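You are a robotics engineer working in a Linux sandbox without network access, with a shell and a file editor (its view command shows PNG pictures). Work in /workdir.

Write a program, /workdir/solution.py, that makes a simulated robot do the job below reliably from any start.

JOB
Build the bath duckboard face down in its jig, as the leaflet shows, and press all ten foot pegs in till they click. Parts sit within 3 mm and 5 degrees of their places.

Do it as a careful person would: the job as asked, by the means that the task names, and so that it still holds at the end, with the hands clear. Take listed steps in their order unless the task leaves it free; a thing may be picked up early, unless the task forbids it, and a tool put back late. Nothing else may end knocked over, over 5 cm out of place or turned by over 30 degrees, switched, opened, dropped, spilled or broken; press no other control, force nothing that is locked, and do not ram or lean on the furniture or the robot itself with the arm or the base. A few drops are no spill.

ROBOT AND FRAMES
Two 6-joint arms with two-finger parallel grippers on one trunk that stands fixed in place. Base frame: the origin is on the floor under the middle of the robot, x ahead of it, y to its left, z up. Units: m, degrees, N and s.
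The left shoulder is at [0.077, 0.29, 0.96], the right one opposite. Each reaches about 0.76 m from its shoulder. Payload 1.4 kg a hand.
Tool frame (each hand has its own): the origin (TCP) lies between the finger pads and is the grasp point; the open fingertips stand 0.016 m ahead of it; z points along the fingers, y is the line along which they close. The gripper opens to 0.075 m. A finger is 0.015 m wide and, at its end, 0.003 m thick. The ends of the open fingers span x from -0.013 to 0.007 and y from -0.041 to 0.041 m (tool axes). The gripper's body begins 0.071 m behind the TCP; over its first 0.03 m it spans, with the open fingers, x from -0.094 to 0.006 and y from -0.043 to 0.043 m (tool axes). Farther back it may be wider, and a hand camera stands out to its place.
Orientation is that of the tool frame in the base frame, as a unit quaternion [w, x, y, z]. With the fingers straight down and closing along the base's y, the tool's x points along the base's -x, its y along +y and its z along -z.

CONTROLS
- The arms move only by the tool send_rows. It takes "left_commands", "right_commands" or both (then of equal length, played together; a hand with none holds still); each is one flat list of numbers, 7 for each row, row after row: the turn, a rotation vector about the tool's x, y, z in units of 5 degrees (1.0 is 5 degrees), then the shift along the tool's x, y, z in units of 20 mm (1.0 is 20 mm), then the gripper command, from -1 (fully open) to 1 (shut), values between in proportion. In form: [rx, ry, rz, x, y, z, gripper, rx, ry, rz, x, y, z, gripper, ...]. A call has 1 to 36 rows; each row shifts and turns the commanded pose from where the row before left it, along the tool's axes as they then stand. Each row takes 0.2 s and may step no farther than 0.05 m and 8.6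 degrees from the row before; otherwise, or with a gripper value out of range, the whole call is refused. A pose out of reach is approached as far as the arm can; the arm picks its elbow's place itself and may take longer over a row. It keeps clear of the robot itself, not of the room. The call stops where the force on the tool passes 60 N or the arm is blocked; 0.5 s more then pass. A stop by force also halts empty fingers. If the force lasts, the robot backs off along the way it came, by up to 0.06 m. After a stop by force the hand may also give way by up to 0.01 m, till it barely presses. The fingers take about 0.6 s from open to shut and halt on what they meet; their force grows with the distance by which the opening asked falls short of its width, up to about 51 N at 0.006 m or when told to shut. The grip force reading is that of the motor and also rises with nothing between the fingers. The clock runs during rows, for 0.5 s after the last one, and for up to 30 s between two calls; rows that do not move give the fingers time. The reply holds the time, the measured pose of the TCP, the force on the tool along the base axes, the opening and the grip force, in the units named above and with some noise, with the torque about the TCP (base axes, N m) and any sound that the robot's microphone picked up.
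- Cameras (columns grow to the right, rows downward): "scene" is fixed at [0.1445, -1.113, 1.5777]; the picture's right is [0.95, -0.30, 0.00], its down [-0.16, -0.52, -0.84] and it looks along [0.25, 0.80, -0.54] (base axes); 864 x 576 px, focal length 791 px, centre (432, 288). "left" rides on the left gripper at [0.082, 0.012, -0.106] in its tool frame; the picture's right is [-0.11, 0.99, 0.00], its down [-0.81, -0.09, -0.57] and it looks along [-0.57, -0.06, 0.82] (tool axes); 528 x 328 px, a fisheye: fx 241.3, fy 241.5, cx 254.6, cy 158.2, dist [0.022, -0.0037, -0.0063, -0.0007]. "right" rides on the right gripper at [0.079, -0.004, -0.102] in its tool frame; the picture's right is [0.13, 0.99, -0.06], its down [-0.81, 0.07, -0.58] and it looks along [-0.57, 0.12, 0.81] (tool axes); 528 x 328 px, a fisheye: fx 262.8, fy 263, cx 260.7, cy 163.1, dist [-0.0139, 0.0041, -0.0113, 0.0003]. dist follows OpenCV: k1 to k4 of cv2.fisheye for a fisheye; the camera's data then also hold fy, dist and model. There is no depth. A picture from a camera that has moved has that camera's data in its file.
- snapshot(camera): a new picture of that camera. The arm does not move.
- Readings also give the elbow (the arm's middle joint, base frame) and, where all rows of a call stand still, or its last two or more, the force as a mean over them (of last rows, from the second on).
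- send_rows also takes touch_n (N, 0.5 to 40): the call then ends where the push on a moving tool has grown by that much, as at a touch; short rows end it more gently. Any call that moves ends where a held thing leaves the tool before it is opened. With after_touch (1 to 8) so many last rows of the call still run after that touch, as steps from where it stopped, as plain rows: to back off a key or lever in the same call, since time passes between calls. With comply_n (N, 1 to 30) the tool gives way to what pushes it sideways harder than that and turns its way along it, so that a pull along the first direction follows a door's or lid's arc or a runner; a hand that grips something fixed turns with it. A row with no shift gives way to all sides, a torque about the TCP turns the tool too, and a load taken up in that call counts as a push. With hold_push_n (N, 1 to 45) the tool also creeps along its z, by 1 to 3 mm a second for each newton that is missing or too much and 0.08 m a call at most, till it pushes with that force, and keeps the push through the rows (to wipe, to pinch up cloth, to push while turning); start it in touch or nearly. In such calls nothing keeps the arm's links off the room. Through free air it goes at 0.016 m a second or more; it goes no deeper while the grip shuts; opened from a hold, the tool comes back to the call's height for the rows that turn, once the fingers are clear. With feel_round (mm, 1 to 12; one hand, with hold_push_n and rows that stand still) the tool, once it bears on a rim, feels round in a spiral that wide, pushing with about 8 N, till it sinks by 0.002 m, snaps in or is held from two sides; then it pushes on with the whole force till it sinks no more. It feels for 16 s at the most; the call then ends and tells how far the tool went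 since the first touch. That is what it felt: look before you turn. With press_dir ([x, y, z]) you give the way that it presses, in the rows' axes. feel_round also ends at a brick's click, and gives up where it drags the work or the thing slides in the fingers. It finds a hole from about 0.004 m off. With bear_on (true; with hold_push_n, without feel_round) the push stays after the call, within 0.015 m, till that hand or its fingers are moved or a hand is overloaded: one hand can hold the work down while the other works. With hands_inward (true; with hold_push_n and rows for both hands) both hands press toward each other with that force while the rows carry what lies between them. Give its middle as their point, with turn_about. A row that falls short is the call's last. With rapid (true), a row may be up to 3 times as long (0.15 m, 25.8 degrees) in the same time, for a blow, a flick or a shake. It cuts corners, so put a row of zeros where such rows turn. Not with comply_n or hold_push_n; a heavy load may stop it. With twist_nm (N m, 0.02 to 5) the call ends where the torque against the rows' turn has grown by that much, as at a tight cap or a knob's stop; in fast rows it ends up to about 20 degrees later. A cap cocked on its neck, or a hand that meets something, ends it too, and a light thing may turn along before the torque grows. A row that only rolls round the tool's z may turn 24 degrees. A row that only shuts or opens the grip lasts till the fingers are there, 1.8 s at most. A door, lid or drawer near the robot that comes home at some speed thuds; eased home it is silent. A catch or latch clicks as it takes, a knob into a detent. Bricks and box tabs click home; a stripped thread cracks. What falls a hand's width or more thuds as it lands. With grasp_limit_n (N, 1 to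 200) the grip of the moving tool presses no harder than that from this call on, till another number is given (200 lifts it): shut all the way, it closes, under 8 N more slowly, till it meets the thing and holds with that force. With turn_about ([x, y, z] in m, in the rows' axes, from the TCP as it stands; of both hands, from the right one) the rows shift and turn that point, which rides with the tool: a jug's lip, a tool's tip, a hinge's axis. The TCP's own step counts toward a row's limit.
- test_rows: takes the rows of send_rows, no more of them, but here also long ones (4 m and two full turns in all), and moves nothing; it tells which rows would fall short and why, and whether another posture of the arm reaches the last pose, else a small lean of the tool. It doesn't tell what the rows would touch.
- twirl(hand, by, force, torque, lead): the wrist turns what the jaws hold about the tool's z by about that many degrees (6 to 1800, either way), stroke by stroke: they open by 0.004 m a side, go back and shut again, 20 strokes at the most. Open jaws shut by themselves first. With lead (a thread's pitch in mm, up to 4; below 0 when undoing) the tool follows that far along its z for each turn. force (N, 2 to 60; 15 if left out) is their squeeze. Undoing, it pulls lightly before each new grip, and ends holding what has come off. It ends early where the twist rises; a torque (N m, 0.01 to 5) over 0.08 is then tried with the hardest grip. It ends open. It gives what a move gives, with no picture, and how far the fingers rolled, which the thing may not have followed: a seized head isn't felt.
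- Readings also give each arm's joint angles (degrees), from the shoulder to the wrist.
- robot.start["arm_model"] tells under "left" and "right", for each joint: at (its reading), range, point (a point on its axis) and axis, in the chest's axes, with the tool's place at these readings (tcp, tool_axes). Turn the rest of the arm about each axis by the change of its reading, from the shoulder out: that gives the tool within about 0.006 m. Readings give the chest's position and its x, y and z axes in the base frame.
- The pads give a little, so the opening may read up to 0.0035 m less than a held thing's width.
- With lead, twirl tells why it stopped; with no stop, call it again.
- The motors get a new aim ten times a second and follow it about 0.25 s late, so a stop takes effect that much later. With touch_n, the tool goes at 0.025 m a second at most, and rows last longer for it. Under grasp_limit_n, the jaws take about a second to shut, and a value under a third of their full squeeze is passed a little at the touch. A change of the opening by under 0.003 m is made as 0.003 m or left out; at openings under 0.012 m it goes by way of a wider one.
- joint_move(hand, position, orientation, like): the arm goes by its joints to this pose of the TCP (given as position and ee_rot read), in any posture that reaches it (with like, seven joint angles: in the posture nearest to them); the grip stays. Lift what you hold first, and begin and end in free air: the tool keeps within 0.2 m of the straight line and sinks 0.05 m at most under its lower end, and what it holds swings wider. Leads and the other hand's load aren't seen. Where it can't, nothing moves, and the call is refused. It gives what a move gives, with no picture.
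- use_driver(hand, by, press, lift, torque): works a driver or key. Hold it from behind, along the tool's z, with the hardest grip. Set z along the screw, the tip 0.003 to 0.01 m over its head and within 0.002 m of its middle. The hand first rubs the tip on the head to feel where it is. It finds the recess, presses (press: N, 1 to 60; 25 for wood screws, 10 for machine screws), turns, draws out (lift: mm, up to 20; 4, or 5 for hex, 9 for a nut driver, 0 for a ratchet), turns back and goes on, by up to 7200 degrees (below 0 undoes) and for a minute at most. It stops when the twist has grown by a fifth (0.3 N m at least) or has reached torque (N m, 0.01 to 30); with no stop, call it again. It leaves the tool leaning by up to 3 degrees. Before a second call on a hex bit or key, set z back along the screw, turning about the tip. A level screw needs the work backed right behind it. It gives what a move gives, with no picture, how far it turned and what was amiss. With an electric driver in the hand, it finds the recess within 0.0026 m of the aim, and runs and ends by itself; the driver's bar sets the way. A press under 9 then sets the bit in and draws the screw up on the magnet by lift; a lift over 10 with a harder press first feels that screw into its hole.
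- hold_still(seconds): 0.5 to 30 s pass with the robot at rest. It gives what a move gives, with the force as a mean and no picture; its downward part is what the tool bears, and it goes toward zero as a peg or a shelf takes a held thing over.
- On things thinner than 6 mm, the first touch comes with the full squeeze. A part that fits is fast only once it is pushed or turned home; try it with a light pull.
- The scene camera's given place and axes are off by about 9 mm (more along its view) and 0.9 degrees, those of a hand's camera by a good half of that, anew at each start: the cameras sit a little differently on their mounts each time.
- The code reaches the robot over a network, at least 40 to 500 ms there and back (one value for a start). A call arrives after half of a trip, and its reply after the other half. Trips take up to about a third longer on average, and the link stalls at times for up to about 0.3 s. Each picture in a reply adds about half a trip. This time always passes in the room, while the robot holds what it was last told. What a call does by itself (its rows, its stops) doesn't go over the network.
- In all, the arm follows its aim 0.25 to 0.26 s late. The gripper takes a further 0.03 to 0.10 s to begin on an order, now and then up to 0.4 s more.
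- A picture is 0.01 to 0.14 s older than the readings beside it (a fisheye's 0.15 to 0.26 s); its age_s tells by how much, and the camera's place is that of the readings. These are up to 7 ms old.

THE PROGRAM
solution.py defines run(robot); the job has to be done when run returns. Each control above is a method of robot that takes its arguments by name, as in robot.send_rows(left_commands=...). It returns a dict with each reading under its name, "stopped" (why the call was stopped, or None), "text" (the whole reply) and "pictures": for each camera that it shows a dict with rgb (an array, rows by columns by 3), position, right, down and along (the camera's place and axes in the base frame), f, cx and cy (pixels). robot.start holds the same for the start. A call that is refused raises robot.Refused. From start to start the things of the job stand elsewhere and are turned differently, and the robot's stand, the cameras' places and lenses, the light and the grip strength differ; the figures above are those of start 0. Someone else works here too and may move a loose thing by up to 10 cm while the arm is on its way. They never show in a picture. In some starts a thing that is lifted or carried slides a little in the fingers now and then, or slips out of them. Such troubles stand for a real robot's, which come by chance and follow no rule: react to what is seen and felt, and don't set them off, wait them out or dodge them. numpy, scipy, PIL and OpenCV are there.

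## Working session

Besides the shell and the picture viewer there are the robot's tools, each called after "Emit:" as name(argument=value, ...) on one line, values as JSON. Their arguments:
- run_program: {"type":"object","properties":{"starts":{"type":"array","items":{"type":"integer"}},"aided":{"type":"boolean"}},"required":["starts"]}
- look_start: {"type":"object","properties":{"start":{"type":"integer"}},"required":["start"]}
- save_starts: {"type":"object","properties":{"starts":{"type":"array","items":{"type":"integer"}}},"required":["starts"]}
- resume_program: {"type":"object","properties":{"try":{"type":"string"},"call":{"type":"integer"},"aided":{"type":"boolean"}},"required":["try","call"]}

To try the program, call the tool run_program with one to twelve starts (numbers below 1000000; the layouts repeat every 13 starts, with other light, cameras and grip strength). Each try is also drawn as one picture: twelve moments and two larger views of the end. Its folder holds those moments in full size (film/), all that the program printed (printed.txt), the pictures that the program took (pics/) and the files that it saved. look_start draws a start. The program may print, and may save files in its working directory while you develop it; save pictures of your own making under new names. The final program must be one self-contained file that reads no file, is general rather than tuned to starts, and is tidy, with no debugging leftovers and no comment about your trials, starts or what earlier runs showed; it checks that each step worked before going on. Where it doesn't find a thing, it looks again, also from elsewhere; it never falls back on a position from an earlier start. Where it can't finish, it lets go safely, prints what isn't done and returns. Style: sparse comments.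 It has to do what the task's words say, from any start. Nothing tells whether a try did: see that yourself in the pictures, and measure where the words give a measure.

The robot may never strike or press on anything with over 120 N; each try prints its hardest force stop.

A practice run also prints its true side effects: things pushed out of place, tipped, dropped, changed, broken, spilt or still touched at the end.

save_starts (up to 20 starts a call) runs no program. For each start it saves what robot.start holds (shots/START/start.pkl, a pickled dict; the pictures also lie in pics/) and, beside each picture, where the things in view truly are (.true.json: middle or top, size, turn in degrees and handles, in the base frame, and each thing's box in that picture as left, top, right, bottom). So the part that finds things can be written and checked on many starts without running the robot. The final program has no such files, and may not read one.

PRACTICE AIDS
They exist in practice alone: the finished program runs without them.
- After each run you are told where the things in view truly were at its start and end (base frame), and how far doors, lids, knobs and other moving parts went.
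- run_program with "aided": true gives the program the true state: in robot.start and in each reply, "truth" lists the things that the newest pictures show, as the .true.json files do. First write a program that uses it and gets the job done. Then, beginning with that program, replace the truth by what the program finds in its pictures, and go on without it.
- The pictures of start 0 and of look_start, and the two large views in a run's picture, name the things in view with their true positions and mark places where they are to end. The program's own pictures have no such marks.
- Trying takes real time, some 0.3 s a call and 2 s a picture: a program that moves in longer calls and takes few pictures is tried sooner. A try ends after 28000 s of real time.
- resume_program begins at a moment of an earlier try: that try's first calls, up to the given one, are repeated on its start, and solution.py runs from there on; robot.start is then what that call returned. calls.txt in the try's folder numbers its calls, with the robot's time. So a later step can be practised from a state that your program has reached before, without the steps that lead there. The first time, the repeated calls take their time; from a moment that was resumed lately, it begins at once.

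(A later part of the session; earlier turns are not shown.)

View /workdir/v/b.png

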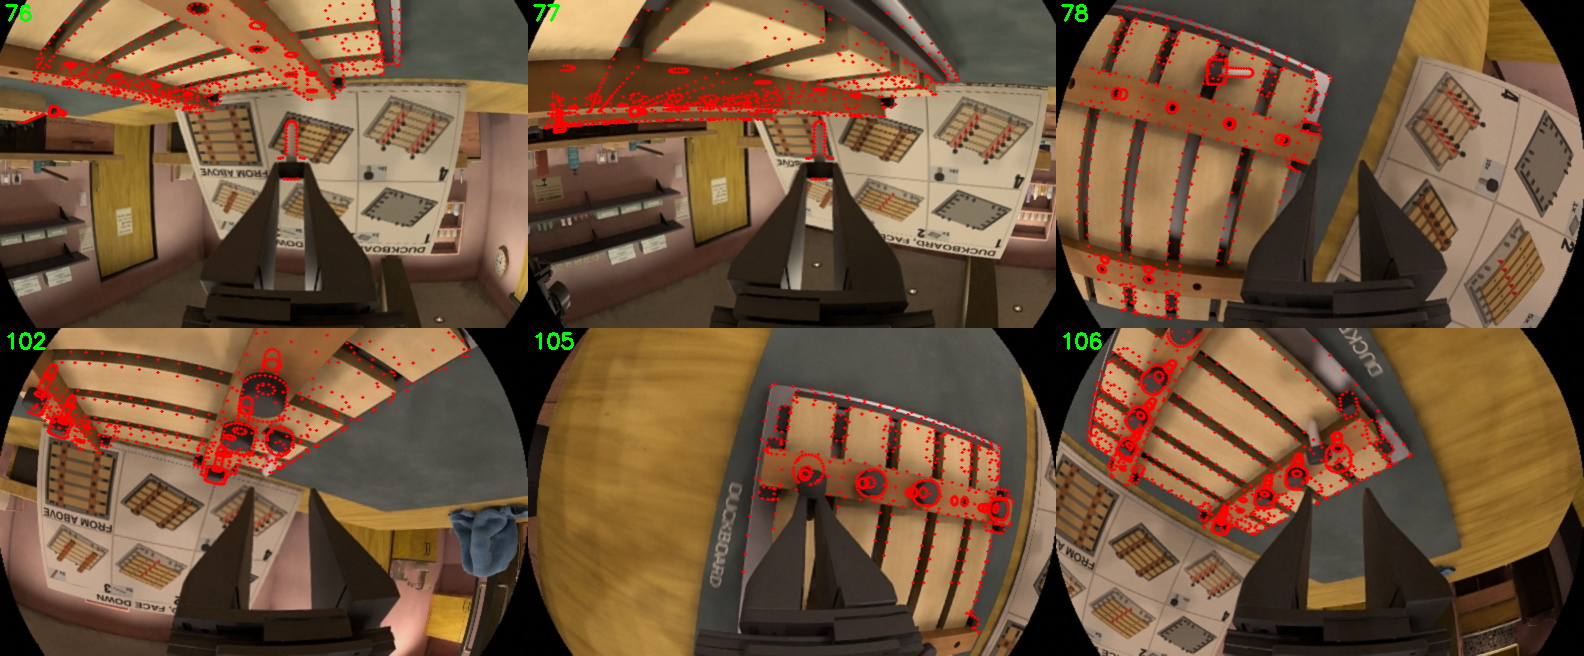

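View /workdir/v/a.png

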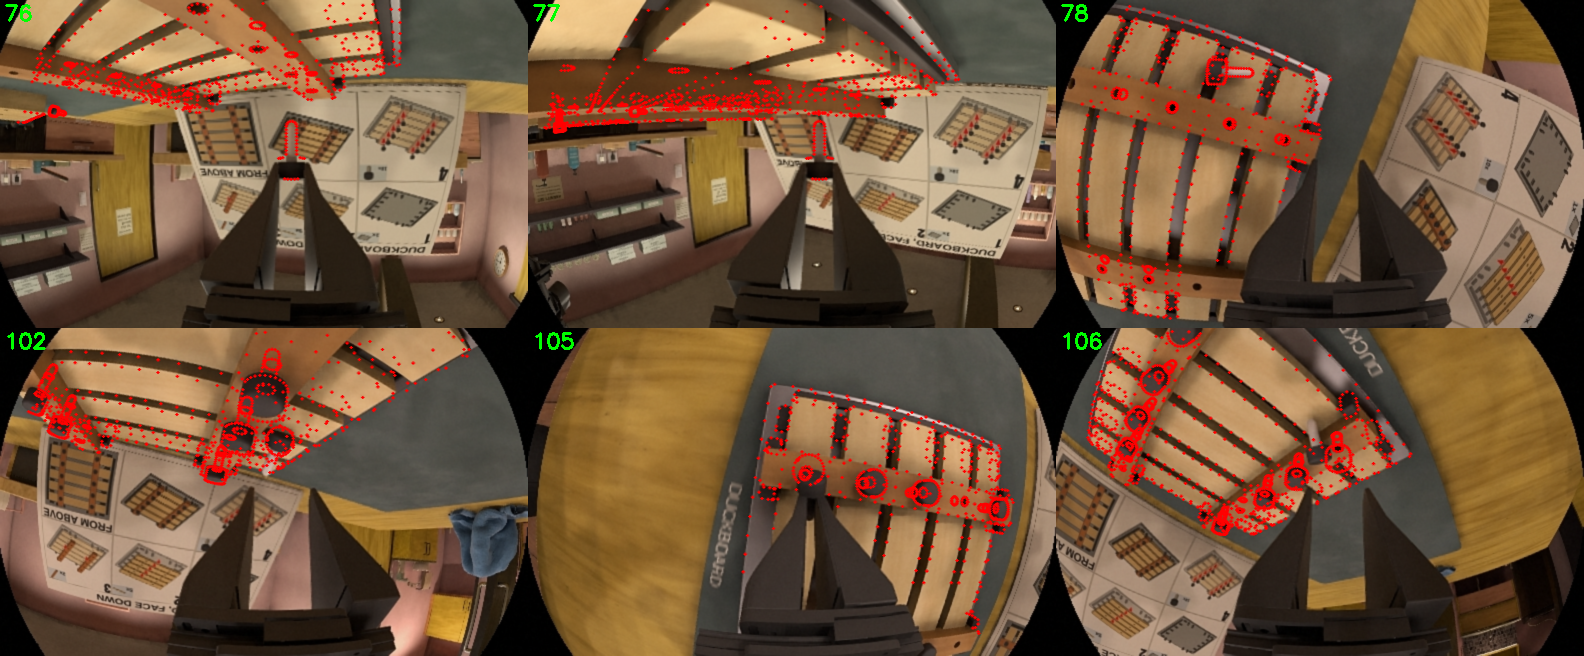

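```bash
cd /workdir && python - <<'EOF'
import cv2,glob,numpy as np
fs=sorted(glob.glob('/workdir/runs/045_start140/pics/*_scene.png')); print([f[-13:-10] for f in fs][:8])
a=cv2.imread(fs[3])[30:370,150:620]
g=sorted(glob.glob('/workdir/runs/045_start132/film/*'))
print([x.split('/')[-1] for x in g][-5:])
b=[cv2.imread(x) for x in g if cv2.imread(x) is not None and cv2.imread(x).shape[1]==864][-3][200:540,300:770]
cv2.imwrite('/workdir/v/a.png',cv2.resize(np.hstack([a,b]),None,fx=1.6,fy=1.6))
EOF
sed -n '146,254p' src/find.py
```

```text
['000', '004', '005', '070', '076', '148', '153', '165']
['07_1068s.png', '08_1329s.png', '09_1610s.png', '10_1789s.png', '11_1973s.png']
def round_heads(view, z):
    """Where a view has dark round things of the size of a peg's head."""
    cell = 0.0015
    points, rgb, shown = from_above(view, z, cell)
    green = cv2.GaussianBlur(np.log(rgb[..., 1] + 10), (0, 0), 1.0)
    slope = np.array(np.gradient(green))
    slope *= shown / (norm(slope, axis=0) + 0.015)
    outward = np.mgrid[-8:9, -8:9] * cell
    radius = norm(outward, axis=0) + 1e-9
    ring = np.exp(-((radius - HEAD_R) / 0.0012) ** 2)
    score = sum(cv2.filter2D(part, -1, axis / radius * ring / ring.sum()) for part, axis in zip(slope, outward))
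    return points[peaks(score * shown, 7, 0.45)][:60]


def pale_shanks(view, z):
    """Middles and directions of short pale bars with something dark at an end."""
    cell = 0.0015
    points, rgb, shown = from_above(view, z, cell)
    blue, grey = (cv2.GaussianBlur(np.log(channel + 10), (0, 0), 0.8) for channel in (rgb[..., 2], rgb.mean(2)))
    cells = np.argwhere(cv2.morphologyEx(blue, cv2.MORPH_TOPHAT, np.ones((7, 7), np.uint8)) * shown > 0.15)[:20000]
    score, yaws = np.zeros(shown.shape), np.zeros(shown.shape)
    for yaw in np.arange(36 * bool(len(cells))) * 10 * DEG:
        def at(image, spots):
            offsets = np.array(spots) * 0.001 / cell @ about(2, yaw)[:2, :2].T
            return sample(image, (cells + offsets[:, None])[..., ::-1])
        along = [(-6, 0), (0, 0), (6, 0)]
        beside = np.sort(at(blue, [(-4, 7), (5, 7), (-4, -7), (5, -7), (16, 0)]), 0)[-3:].mean(0)
        head = at(grey, [(-15, 0), (-15, 4), (-15, -4)]).mean(0)
        here = np.minimum(at(blue, along).min(0) - beside, at(grey, along).min(0) - head - 0.2)
        better = here > score[tuple(cells.T)]
        score[tuple(cells[better].T)], yaws[tuple(cells[better].T)] = here[better], yaw
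    best = peaks(score, 9, 0.15)
    return list(zip(points[best], yaws[best]))[:60]


def resting(view, point, height, things, floor):
    """Where the sight line through a point is that high over the floor, or over a top that it meets."""
    spots = [(view.on_level(point, thing.place[2] + height), thing) for thing in things if thing.kind != "peg"]
    return [view.on_level(point, floor + height)] + [
        spot for spot, thing in spots if thing.shape.distance(apply(inv(thing.T), spot - height * UP)) < 0.003]


def lying(head, yaw, scale):
    """Pose of a peg on its side, with its head at a point and its tip toward a heading."""
    return pose(about(2, yaw) @ about(1, -np.pi / 2), head - scale * HEAD_H / 2 * heading(yaw))


def stance(T):
    """1 for an upright peg, 0 for a lying one and -1 for one on its head."""
    return int(T[2, 2] / 0.8)


def peg_merit(view, shape, found, things):
    """How well a fitted peg shows: its edges, an evenly dark head and a pale shank."""
    eye = view.T[:3, 3]

    def shades(points):
        hidden = [thing.shape.hides(apply(inv(thing.T), eye), apply(inv(thing.T), points), 0.0005) for thing in things]
        uv = view.project(points)
        return np.log(sample(view.rgb, uv)[(sample(view.usable, uv) > 0.99) & ~np.any(hidden, 0)].mean(1) + 10)

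    if found.count < 18:
        return 0.0
    middle, way = apply(found.T, HEAD), stance(found.T)
    across = unit(np.cross(middle - eye, view.T[:3, 0]))
    circle = about(2, np.arange(12) * 30 * DEG)[:, :2, 0] @ [across, np.cross(unit(middle - eye), across)]
    head = shades(middle + np.r_[0.0055 * circle, 0.003 * circle])
    ground = shades(middle + 0.0125 * circle + 0.02 * unit(eye - middle))
    shank = shades(apply(found.T, np.outer([-0.028, -0.024, -0.02], UP) * shape.scale))
    if len(head) < 12 or len(ground) < 5:
        return 0.0
    dark = np.percentile(head, 60 + 25 * way)
    pale = 1.0 if way > 0 else np.median(shank) - dark if len(shank) else 0.0
    contrast = np.percentile(ground, 80) - dark + 0.6 * (way == 0)
    return found.support * min(pale / 0.45, contrast / 0.35, 1) - 0.1 * (way < 0)


def find_pegs(view, shape, level, things, mouths):
    """Fits of the pegs that stand in a hole or at the block, lie about or stand on their heads."""
    s = shape.scale
    guesses = [(shift(mouth + (HEAD_H + 0.007) * UP), [3, 3, 0.1, 1.2, 1.2, 5]) for mouth in mouths]
    for point, yaw in pale_shanks(view, level + 0.008):
        for middle, way in itertools.product(resting(view, point, s * HEAD_R, things, level - MAT / 3), (yaw, yaw + np.pi)):
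            guesses.append((lying(middle - 0.016 * s * heading(way), way, s), [8, 6, 0.1, 3, 3, 3]))
    for top in round_heads(view, level + 0.004 + s * (PEG_L - HEAD_H / 2)) - s * HEAD:
        if any(thing.kind == "block" and thing.shape.distance(apply(inv(thing.T), top) * [1, 1, 0]) < 0.008 for thing in things):
            guesses.append((shift(top), [2, 2, 0.1, 3, 3, 1]))
    for point in round_heads(view, level + 0.01):
        for middle in resting(view, point, s * HEAD_H / 2, things, level - MAT / 3):
            guesses.append((pose(about(0, np.pi), middle + s * HEAD), [2, 2, 0.1, 3, 3, 3]))
    rated, kept = [], []
    for T, spread in guesses:
        near = [thing for thing in things if thing.kind != "peg" and thing.shape.distance(apply(inv(thing.T), T[:3, 3])) < 0.08]
        found = fit(view, shape, T, spread, near, (4, 3, 2))
        if peg_merit(view, shape, found, near) > 0.4:
            found = search(view, shape, T, spread, near, 200)
            rated.append((peg_merit(view, shape, found, near), found._replace(information=found.information + inv(covariance(spread)))))
    for rating, found in sorted(rated, key=lambda entry: -entry[0] ** 2 * entry[1].count):
        least = np.interp(norm((found.T - view.T)[:3, 3]), [0.22, 0.36], [0.63, 0.75])
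        if rating > least and 0.19 < found.T[0, 3] < 0.77 and not any(same_peg(view, found.T, other.T) for other in kept):
            kept.append(found._replace(support=rating))
    return kept


def same_peg(view, first, second):
    """Whether two poses of a peg cover each other in a view."""
    a, b = (view.on_level(apply(T, [HEAD] if stance(T) else [HEAD, 4 * HEAD]), first[2, 3]) for T in (first, second))
    return norm(a[0] - b[0]) < 0.012 or norm(a[:, None] - b, axis=2).min() < 0.005Traceback (most recent call last):
  File "<stdin>", line 6, in <module>
IndexError: list index out of range
```

View /workdir/v/a.png

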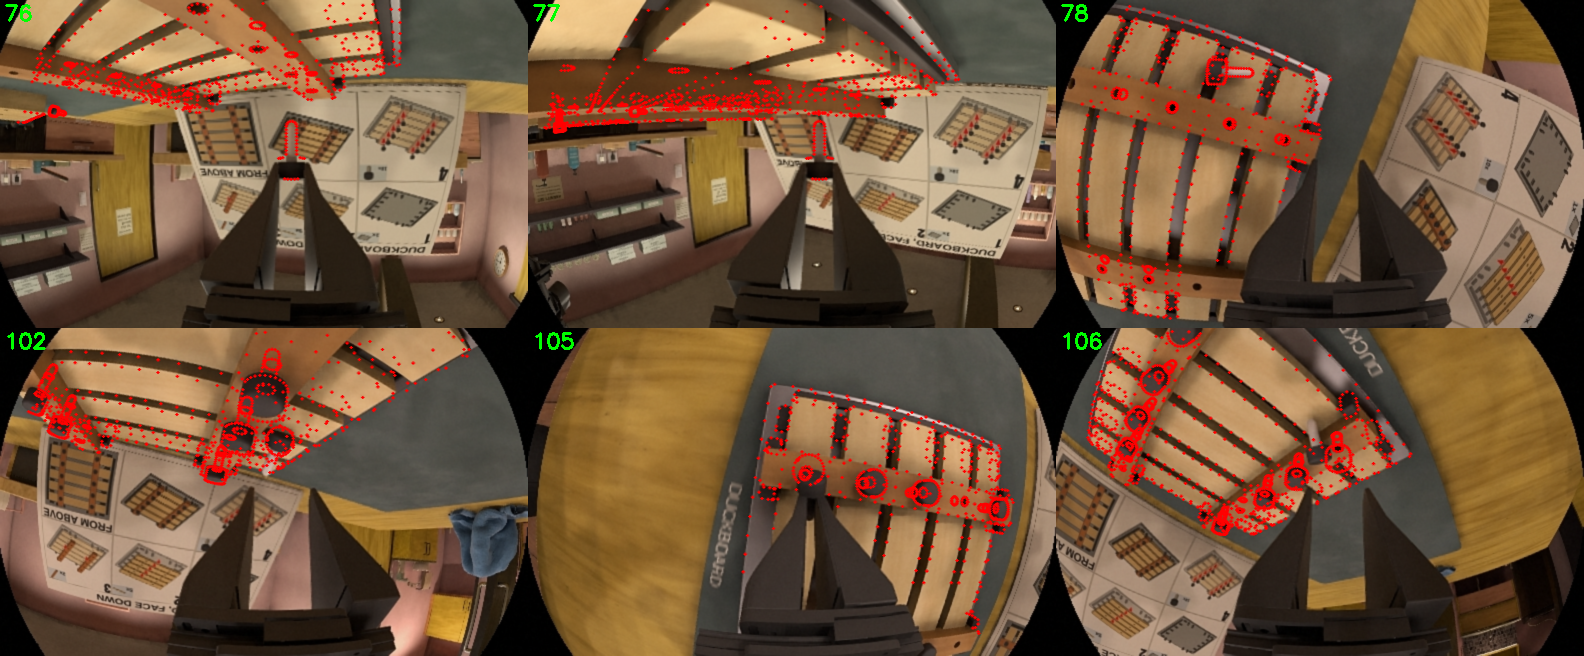

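```bash
cd /workdir && wc -l src/*.py && cat build.sh
```

```text
   128 src/arm.py
   101 src/belief.py
    55 src/cam.py
    70 src/debug.py
   253 src/find.py
    89 src/fit.py
   353 src/job.py
   132 src/kin.py
    22 src/main.py
    61 src/old_fit.py
    80 src/old_pegs.py
   388 src/old_top.py
   351 src/pegs.py
    90 src/plan.py
   152 src/shapes.py
   299 src/world.py
    12 src/x1.py
    38 src/x10.py
    12 src/x11.py
    31 src/x12.py
    29 src/x13.py
    32 src/x14.py
    46 src/x15.py
    20 src/x16.py
    81 src/x17.py
    81 src/x18.py
    47 src/x19.py
    31 src/x2.py
    19 src/x20.py
     7 src/x21.py
    11 src/x22.py
    21 src/x3.py
    21 src/x4.py
    18 src/x5.py
    16 src/x6.py
    21 src/x7.py
    49 src/x8.py
    15 src/x9.py
    47 src/x_probe.py
  3329 total
#!/bin/bash
# build.sh [extra]: development build (with notes); see final.sh for the clean one
cd /workdir; cat src/{kin,cam,shapes,fit,find,belief,arm,plan,world,job,pegs}.py $1 src/debug.py > solution.py; python -c "import ast;ast.parse(open('solution.py').read())"
```

```bash
cd /workdir && cat src/world.py
```

```text
class Bench:
    """The two arms, what they know of the things on the table, and how they get about and look."""

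    def __init__(self, robot):
        self.robot = robot
        self.belief = Belief(View(robot.start["pictures"]["scene"]).T)
        self.arms = [Arm(robot, side, self.belief) for side in BASES]
        for arm in self.arms:
            self.belief.mounts[arm.side] = inv(arm.aim) @ View(robot.start["pictures"][arm.side]).T
        self.things = [solid([0.34, 0.86, 0.12], shift([0, 0, 0.81]))]
        self.jig, self.jig_lost = None, True

    @property
    def scale(self):
        return self.belief.scale

    @property
    def level(self):
        return self.belief.level

    def all_of(self, *kinds):
        return [thing for thing in self.things if thing.kind in kinds]

    def lumps_of(self, *kinds):
        return [lump for thing in self.all_of(*kinds) for lump in thing.lumps()]

    def forget(self, stale):
        self.things = [thing for thing in self.things if thing not in stale]

    def other(self, arm):
        return self.arms[arm is self.arms[0]]

    def nearest(self, point):
        return min(self.arms, key=lambda arm: norm(point - BASES[arm.side]))

    def gap(self, poses, width, skip=(), floor=None):
        things = [thing for thing in self.things if thing not in skip]
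        return clearance(poses, hand_balls(width), things, self.level if floor is None else floor)

    def arch(self, arm, q):
        """A path to motor angles that clears the things."""
        balls = hand_balls(arm.width)
        if arm.held:
            load = np.concatenate(Thing("load", arm.held.shape, arm.hold).lumps())
            balls = np.r_[balls, np.c_[load, np.zeros(len(load))]]
        things = [thing for thing in self.things if thing is not arm.held]
        things.append(solid([0.2, 0.11, 0.2], self.other(arm).T @ shift(-0.13 * UP)))
        best = None
        for rise, fold in ((0, 0), (4, 0), (8, 0), (14, 0), (14, 12), (22, 22), (35, 35), (25, 0)):
            detour = np.array([0, -rise, fold, 0, 0, 0]) * DEG
            count = int(norm((np.abs(q - arm.goal) + 2 * np.abs(detour)) * [2, 2, 1.5, 1, 1, 1]) / (7 * DEG)) + 3
            t = (1 - np.cos(np.linspace(0, np.pi, min(count, 33))))[:, None] / 2
            path = arm.goal + t * (q - arm.goal) + detour * np.abs(np.sin(np.pi * t)) ** 0.7
            gaps = clearance(np.array([self.belief.hand(arm.side, step) for step in path]), balls, things, self.level)
            short = (np.minimum(0.035, np.minimum(gaps[0] + 0.04 * t, gaps[-1] + 0.04 * (1 - t)))[:, 0] - gaps).max()
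            if best is None or short < best[0]:
                best = short, path
            if short < 0.004:
                break
        return best[1][1:]

    def swing(self, arm, q, fade=False):
        for _ in range(2):
            if arm.adrift:
                arm.resync()
            arm.follow(self.arch(arm, q), fade=fade)
            if np.abs(arm.q - q).max() < 4 * DEG:
                return
            note("ASTRAY", arm.side, q / DEG, (arm.q - q) / DEG, arm.bias / DEG)
            arm.adrift = True
        raise Failure("the arm does not get where it is sent")

    def rest(self, arm, turn=60):
        return np.array([turn if arm.side == "left" else -turn, 0, 95, 80, 0, 0]) * DEG

    def park(self, arm, turn=60):
        if np.abs(arm.q - self.rest(arm, turn)).max() > 5 * DEG:
            self.swing(arm, self.rest(arm, turn))

    def travel(self, arm, T):
        if not self.other(arm).held:
            self.park(self.other(arm))
        self.swing(arm, arm.motors(T), fade=True)
        arm.learn(0.55)

    def arm_lumps(self, side, q):
        T, ball = self.belief.hand(side, q), unit(np.r_[CORNERS, np.eye(3), -np.eye(3)])
        chain = [BASES[side] - 0.08 * UP, *joints_at(side, q), apply(T, [-0.04, 0, -0.07])]
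        lumps = [np.r_[a + 0.055 * ball, b + 0.055 * ball] for a, b in zip(chain, chain[1:])]
        return lumps + [np.r_[chain[-1] + 0.07 * ball, apply(T, hand_balls(OPEN)[:, :3]), apply(T, [0.08, 0, -0.12] + 0.03 * ball)]]

    def picture(self, name):
        return View(self.robot.snapshot(camera=name)["pictures"][name])

    def locate(self, view, arm=None, state=None, width=None, count=600):
        """Masks the robot in a view, and corrects the camera's pose by the jig where that shows."""
        name = arm.side if arm else "scene"
        state = state or (arm and (arm.q, arm.way))
        view.T = self.belief.camera(name, state)
        lumps = [lump for other in self.arms if other is not arm for lump in self.arm_lumps(other.side, other.q)]
        if arm:
            lumps += [apply(self.belief.hand(name, *state), lump) for lump in hand_lumps(width or arm.width)]
            if arm.held:
                arm.held.T = arm.T @ arm.hold
        view = view.without(lumps)
        view.on_jig = bool(self.jig) and self.sight_jig(view, name, state, count)
        view.T = self.belief.camera(name, state)
        keep(self, view)
        return view

    def sight_jig(self, view, name, state, count):
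        """Learns from the jig's edges in a view; at a second try, allows for its having been pushed."""
        least = 0.6
        for slack in (0, 0.006):
            belief = copy.deepcopy(self.belief)
            belief.loosen_jig(slack)
            H, doubt = belief.expect(name, state)
            found = search(view, self.jig.shape, self.jig.T, doubt, self.all_of("slat", "batten", "peg"), 3000 if slack else count)
            note("  jig" if not slack else "  slack", name, found.support, found.count, found.step * U6, (found.step @ inv(doubt) @ found.step))
            if found.support < least or found.count < (36 if slack or found.support < 0.7 else 25):
                least = max(0.68, found.support + 0.15)
                self.jig_lost |= 0 < found.support < min(0.43, found.count / 55)
            elif slack or found.step @ inv(doubt) @ found.step < 16:
                self.belief.loosen_jig(slack)
                self.belief.update(H, doubt, found)
                self.follow_jig()
                self.jig_lost = False
                return True
        return False

    def follow_jig(self):
        before = self.jig.T
        riders = [thing for thing in self.all_of("slat", "batten", "peg") if self.in_jig(thing)]
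        self.jig.T, self.jig.shape = self.belief.jig(), jig_shape(self.scale)
        for thing in riders:
            thing.T = self.jig.T @ inv(before) @ thing.T

    def in_jig(self, thing):
        return (np.abs(apply(inv(self.jig.T), thing.place)) < [0.12, 0.11, 0.07]).all()

    def look(self, arm):
        return self.locate(self.picture(arm.side), arm)

    def viewpoint(self, arm, point, distance, yaw=None):
        """A tool pose from which the hand's camera looks down on a point, clear of the fingers."""
        turn, tilt, lean, squint = choices(np.arange(-180, 180, 10) * DEG, np.arange(-30, 41, 5) * DEG,
                                           np.arange(-40, 41, 10) * DEG, np.array([0, -25, 25] if distance < 0.2 else [0]) * DEG)
        R, ray = tool_axes(turn, tilt, lean), about(0, squint) @ about(1, -20 * DEG) @ UP
        ray = (R @ ray[..., None])[..., 0]
        for reach in distance + np.arange(0, 0.25, 0.03):
            poses = pose(R, point - R @ self.belief.mounts[arm.side][:3, 3] - reach * ray)
            costs = 3 * np.arccos(np.clip(-ray[:, 2], -1, 1)) ** 2 + 0.3 * (np.abs(lean) + np.abs(squint) + strain(arm, poses, 0))
            costs += 0.1 * np.abs(arm.motors(poses) - arm.q).max(1) if yaw is None else 0.6 * np.abs(wrap(turn - yaw))
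            best, _ = cheapest(costs, lambda some: np.where(self.gap(poses[some], OPEN, floor=self.level + 0.04) > 0.02, 0, np.inf))
            if best is not None:
                return poses[best]
        raise Failure("no place to look from")

    def look_at(self, arm, point, distance=0.24, yaw=None):
        self.travel(arm, self.viewpoint(arm, point, distance, yaw))
        return self.look(arm)

    def refit(self, view, thing, spread, least=0.6, count=300):
        """Corrects a thing's pose if it shows well enough; returns the fit's support, or else 0."""
        others = [other for other in self.all_of("jig", "block", "slat", "batten", "peg") if other is not thing]
        found = search(view, thing.shape, thing.T, spread, others, count)
        if thing.kind == "batten" and not self.all_of("peg"):
            # A row of holes also fits, though less well, a hole or two along.
            for T in found.T @ shift(np.outer([-2, -1, 1, 2], [PITCH * self.scale, 0, 0])):
                rival = fit(view, thing.shape, T, [1, 1, 1, 2, 2, 2], others)
                if rival.support > 0.85 and merit(rival) > max(1.15 * merit(found), 36):
                    note("RIVAL", found.support, found.count, rival.support, rival.count)
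                    found = rival
        note("  refit", thing.kind, found.support, found.count, found.step * U6)
        if found.support <= least or found.count <= 15:
            return 0
        thing.T = found.T
        return found.support

    def see_held(self, arm, *spreads):
        """Corrects the held thing's place in the fingers; a wider spread counts only if it fits much better."""
        view, least = self.look(arm), 0.65
        if arm.width < 0.002:
            raise Failure("it is no longer in the hand")
        arm.held.T = arm.T @ arm.hold
        for spread in spreads:
            if least < 1:
                least = max(least, self.refit(view, arm.held, spread, least) + 0.15)
        arm.hold = inv(arm.T) @ arm.held.T
        return view

    def let_go(self, arm, room=0.007):
        arm.held = None
        arm.grip(min(arm.width + room, OPEN))
        arm.rise(max(0.01, self.level + 0.08 - arm.T[2, 3]))

    def overviews(self):
        """Scene pictures, with the arms turned out of the way first one way and then others."""
        probe = View(self.robot.start["pictures"]["scene"])
        area = probe.project(np.mgrid[0.28:0.7:0.03, -0.5:0.65:0.03, self.level:self.level + 0.01].reshape(3, -1).T)
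        turns, weight = (60, 40, 80, 100, 20, 0), np.ones(len(area))
        hidden = [np.array([sample(probe.without(self.arm_lumps(arm.side, self.rest(arm, turn))).usable, area) < 0.5
                            for turn in turns]) for arm in self.arms]
        for _ in range(2):
            picks = [(masks @ weight + 2 * np.arange(len(turns))).argmin() for masks in hidden]
            for arm, pick in zip(self.arms, picks):
                self.park(arm, turns[pick])
            weight += 20 * (hidden[0][picks[0]] | hidden[1][picks[1]])
            yield self.locate(self.picture("scene"))

    def views(self):
        """Ever more pictures of the whole table: the scene camera's, then the hands'."""
        yield from self.overviews()
        for x, y in itertools.product((0.52, 0.36), (0.1, 0.3, 0.5, -0.1, -0.3, -0.45)):
            with contextlib.suppress(Failure):
                yield self.look_at(self.arms[y < 0], np.array([x, y, self.level]), 0.33)

    def seek_jig(self):
        """Finds the jig, at the start and whenever it has not been where it was expected."""
        views = self.views()
        while self.jig_lost:
            note("MOVED")
            view = next(views, None)
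            if view is None:
                raise Failure("the jig was not found")
            if self.jig_lost and (found := find_jig(view, self.level, self.scale)).support > 0.38 and found.count > 100:
                if not self.jig:
                    self.jig = Thing("jig", None, found.T)
                    self.things.append(self.jig)
                self.belief.put_jig(pose(found.T[:3, :3], view.on_level(found.T[:3, 3], self.level + PLATE)))
                self.follow_jig()
                self.locate(self.picture("scene"))

    def till_jig_shows(self):
        """Has a move to the jig and a look at it repeated if the jig was no longer there."""
        self.belief.loosen_jig(0.0003)
        yield
        if self.jig_lost:
            self.seek_jig()
            yield

    def find_mount(self, arm, shots):
        """Corrects the place of the hand's camera by the outline of the fingers."""
        for view, _, _ in shots:
            view.T = self.belief.mounts[arm.side]
        doubt = covariance([0.4, 0.4, 0.4, 5, 4, 5])
        guesses = [search(view, finger_shape(width), np.eye(4), doubt, count=3000).T for view, _, width in shots]
        T = max(guesses, key=lambda guess: sum(fit(view, finger_shape(width), guess, doubt / 100, reaches=(2,)).count
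                                               for view, _, width in shots))
        fits = [fit(view, finger_shape(width), np.eye(4), doubt, reaches=(3, 2, 2), step=six(T)) for view, _, width in shots]
        step = np.linalg.solve(inv(doubt) + sum(found.information for found in fits),
                               sum((found.information + inv(doubt)) @ found.step for found in fits))
        note("mount", arm.side, step * U6, [found.support for found in fits])
        self.belief.mounts[arm.side] = inv(nudge(step)) @ self.belief.mounts[arm.side]

    def first_looks(self, arm):
        """Looks at the jig from high up, with several openings of the fingers; returns how often it showed."""
        outward = np.arctan2(*(self.jig.place - BASES[arm.side])[1::-1])
        shots, seen = [], 0
        for opening, distance, turn in ((0.075, 0.30, 0), (0.048, 0.25, -70), (0.021, 0.22, 0), (0.036, 0.25, 70)):
            arm.opening = opening
            self.travel(arm, self.viewpoint(arm, self.jig.place, distance, outward + turn * DEG))
            shots.append((self.picture(arm.side), (arm.q, arm.way), arm.width))
        self.find_mount(arm, shots)
        for view, state, width in shots:
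            self.belief.moved(arm.side, 30 * DEG)
            seen += self.locate(view, arm, state, width, 6000).on_jig
        return seen

    def calibrate(self, arm):
        """Learns the arm's errors from views of the jig, at last from those that tell most."""
        for _ in range(4):
            self.seek_jig()
            with contextlib.suppress(Failure):
                if self.first_looks(arm) > 2 and not self.jig_lost:
                    poses = self.far_poses(arm)
                    for _ in range(min(4, len(poses))):
                        gains = [np.linalg.det(self.belief.expect(arm.side, (arm.motors(T), 0))[1]) for T in poses]
                        self.travel(arm, poses.pop(np.argmax(gains)))
                        self.look(arm)
                    if not self.jig_lost:
                        return
        raise Failure("the jig was not seen from the hand")

    def far_poses(self, arm):
        """Tool poses from all over the arm's range in which its camera has the jig in view."""
        view = View(self.robot.start["pictures"][arm.side])

        def shown(T):
            view.T = T @ self.belief.mounts[arm.side]
            return len(trace(view, self.jig.shape, self.jig.T)[0])

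        x, y, yaw, tilt = choices(np.arange(-0.27, 0.01, 0.09), np.arange(-0.36, 0.25, 0.12), np.arange(0, 360, 30) * DEG,
                                  np.array([-35, 15, 55]) * DEG)
        poses = pose(tool_axes(yaw, tilt), self.jig.place + np.c_[x, y, 0 * x + 0.11])
        poses = poses[(strain(arm, poses) < 1) & (np.abs(arm.motors(poses)[:, 0]) < 55 * DEG)]
        return [T for T in poses[self.gap(poses, OPEN, floor=self.level + 0.04) > 0.02] if shown(T) > 150]
```

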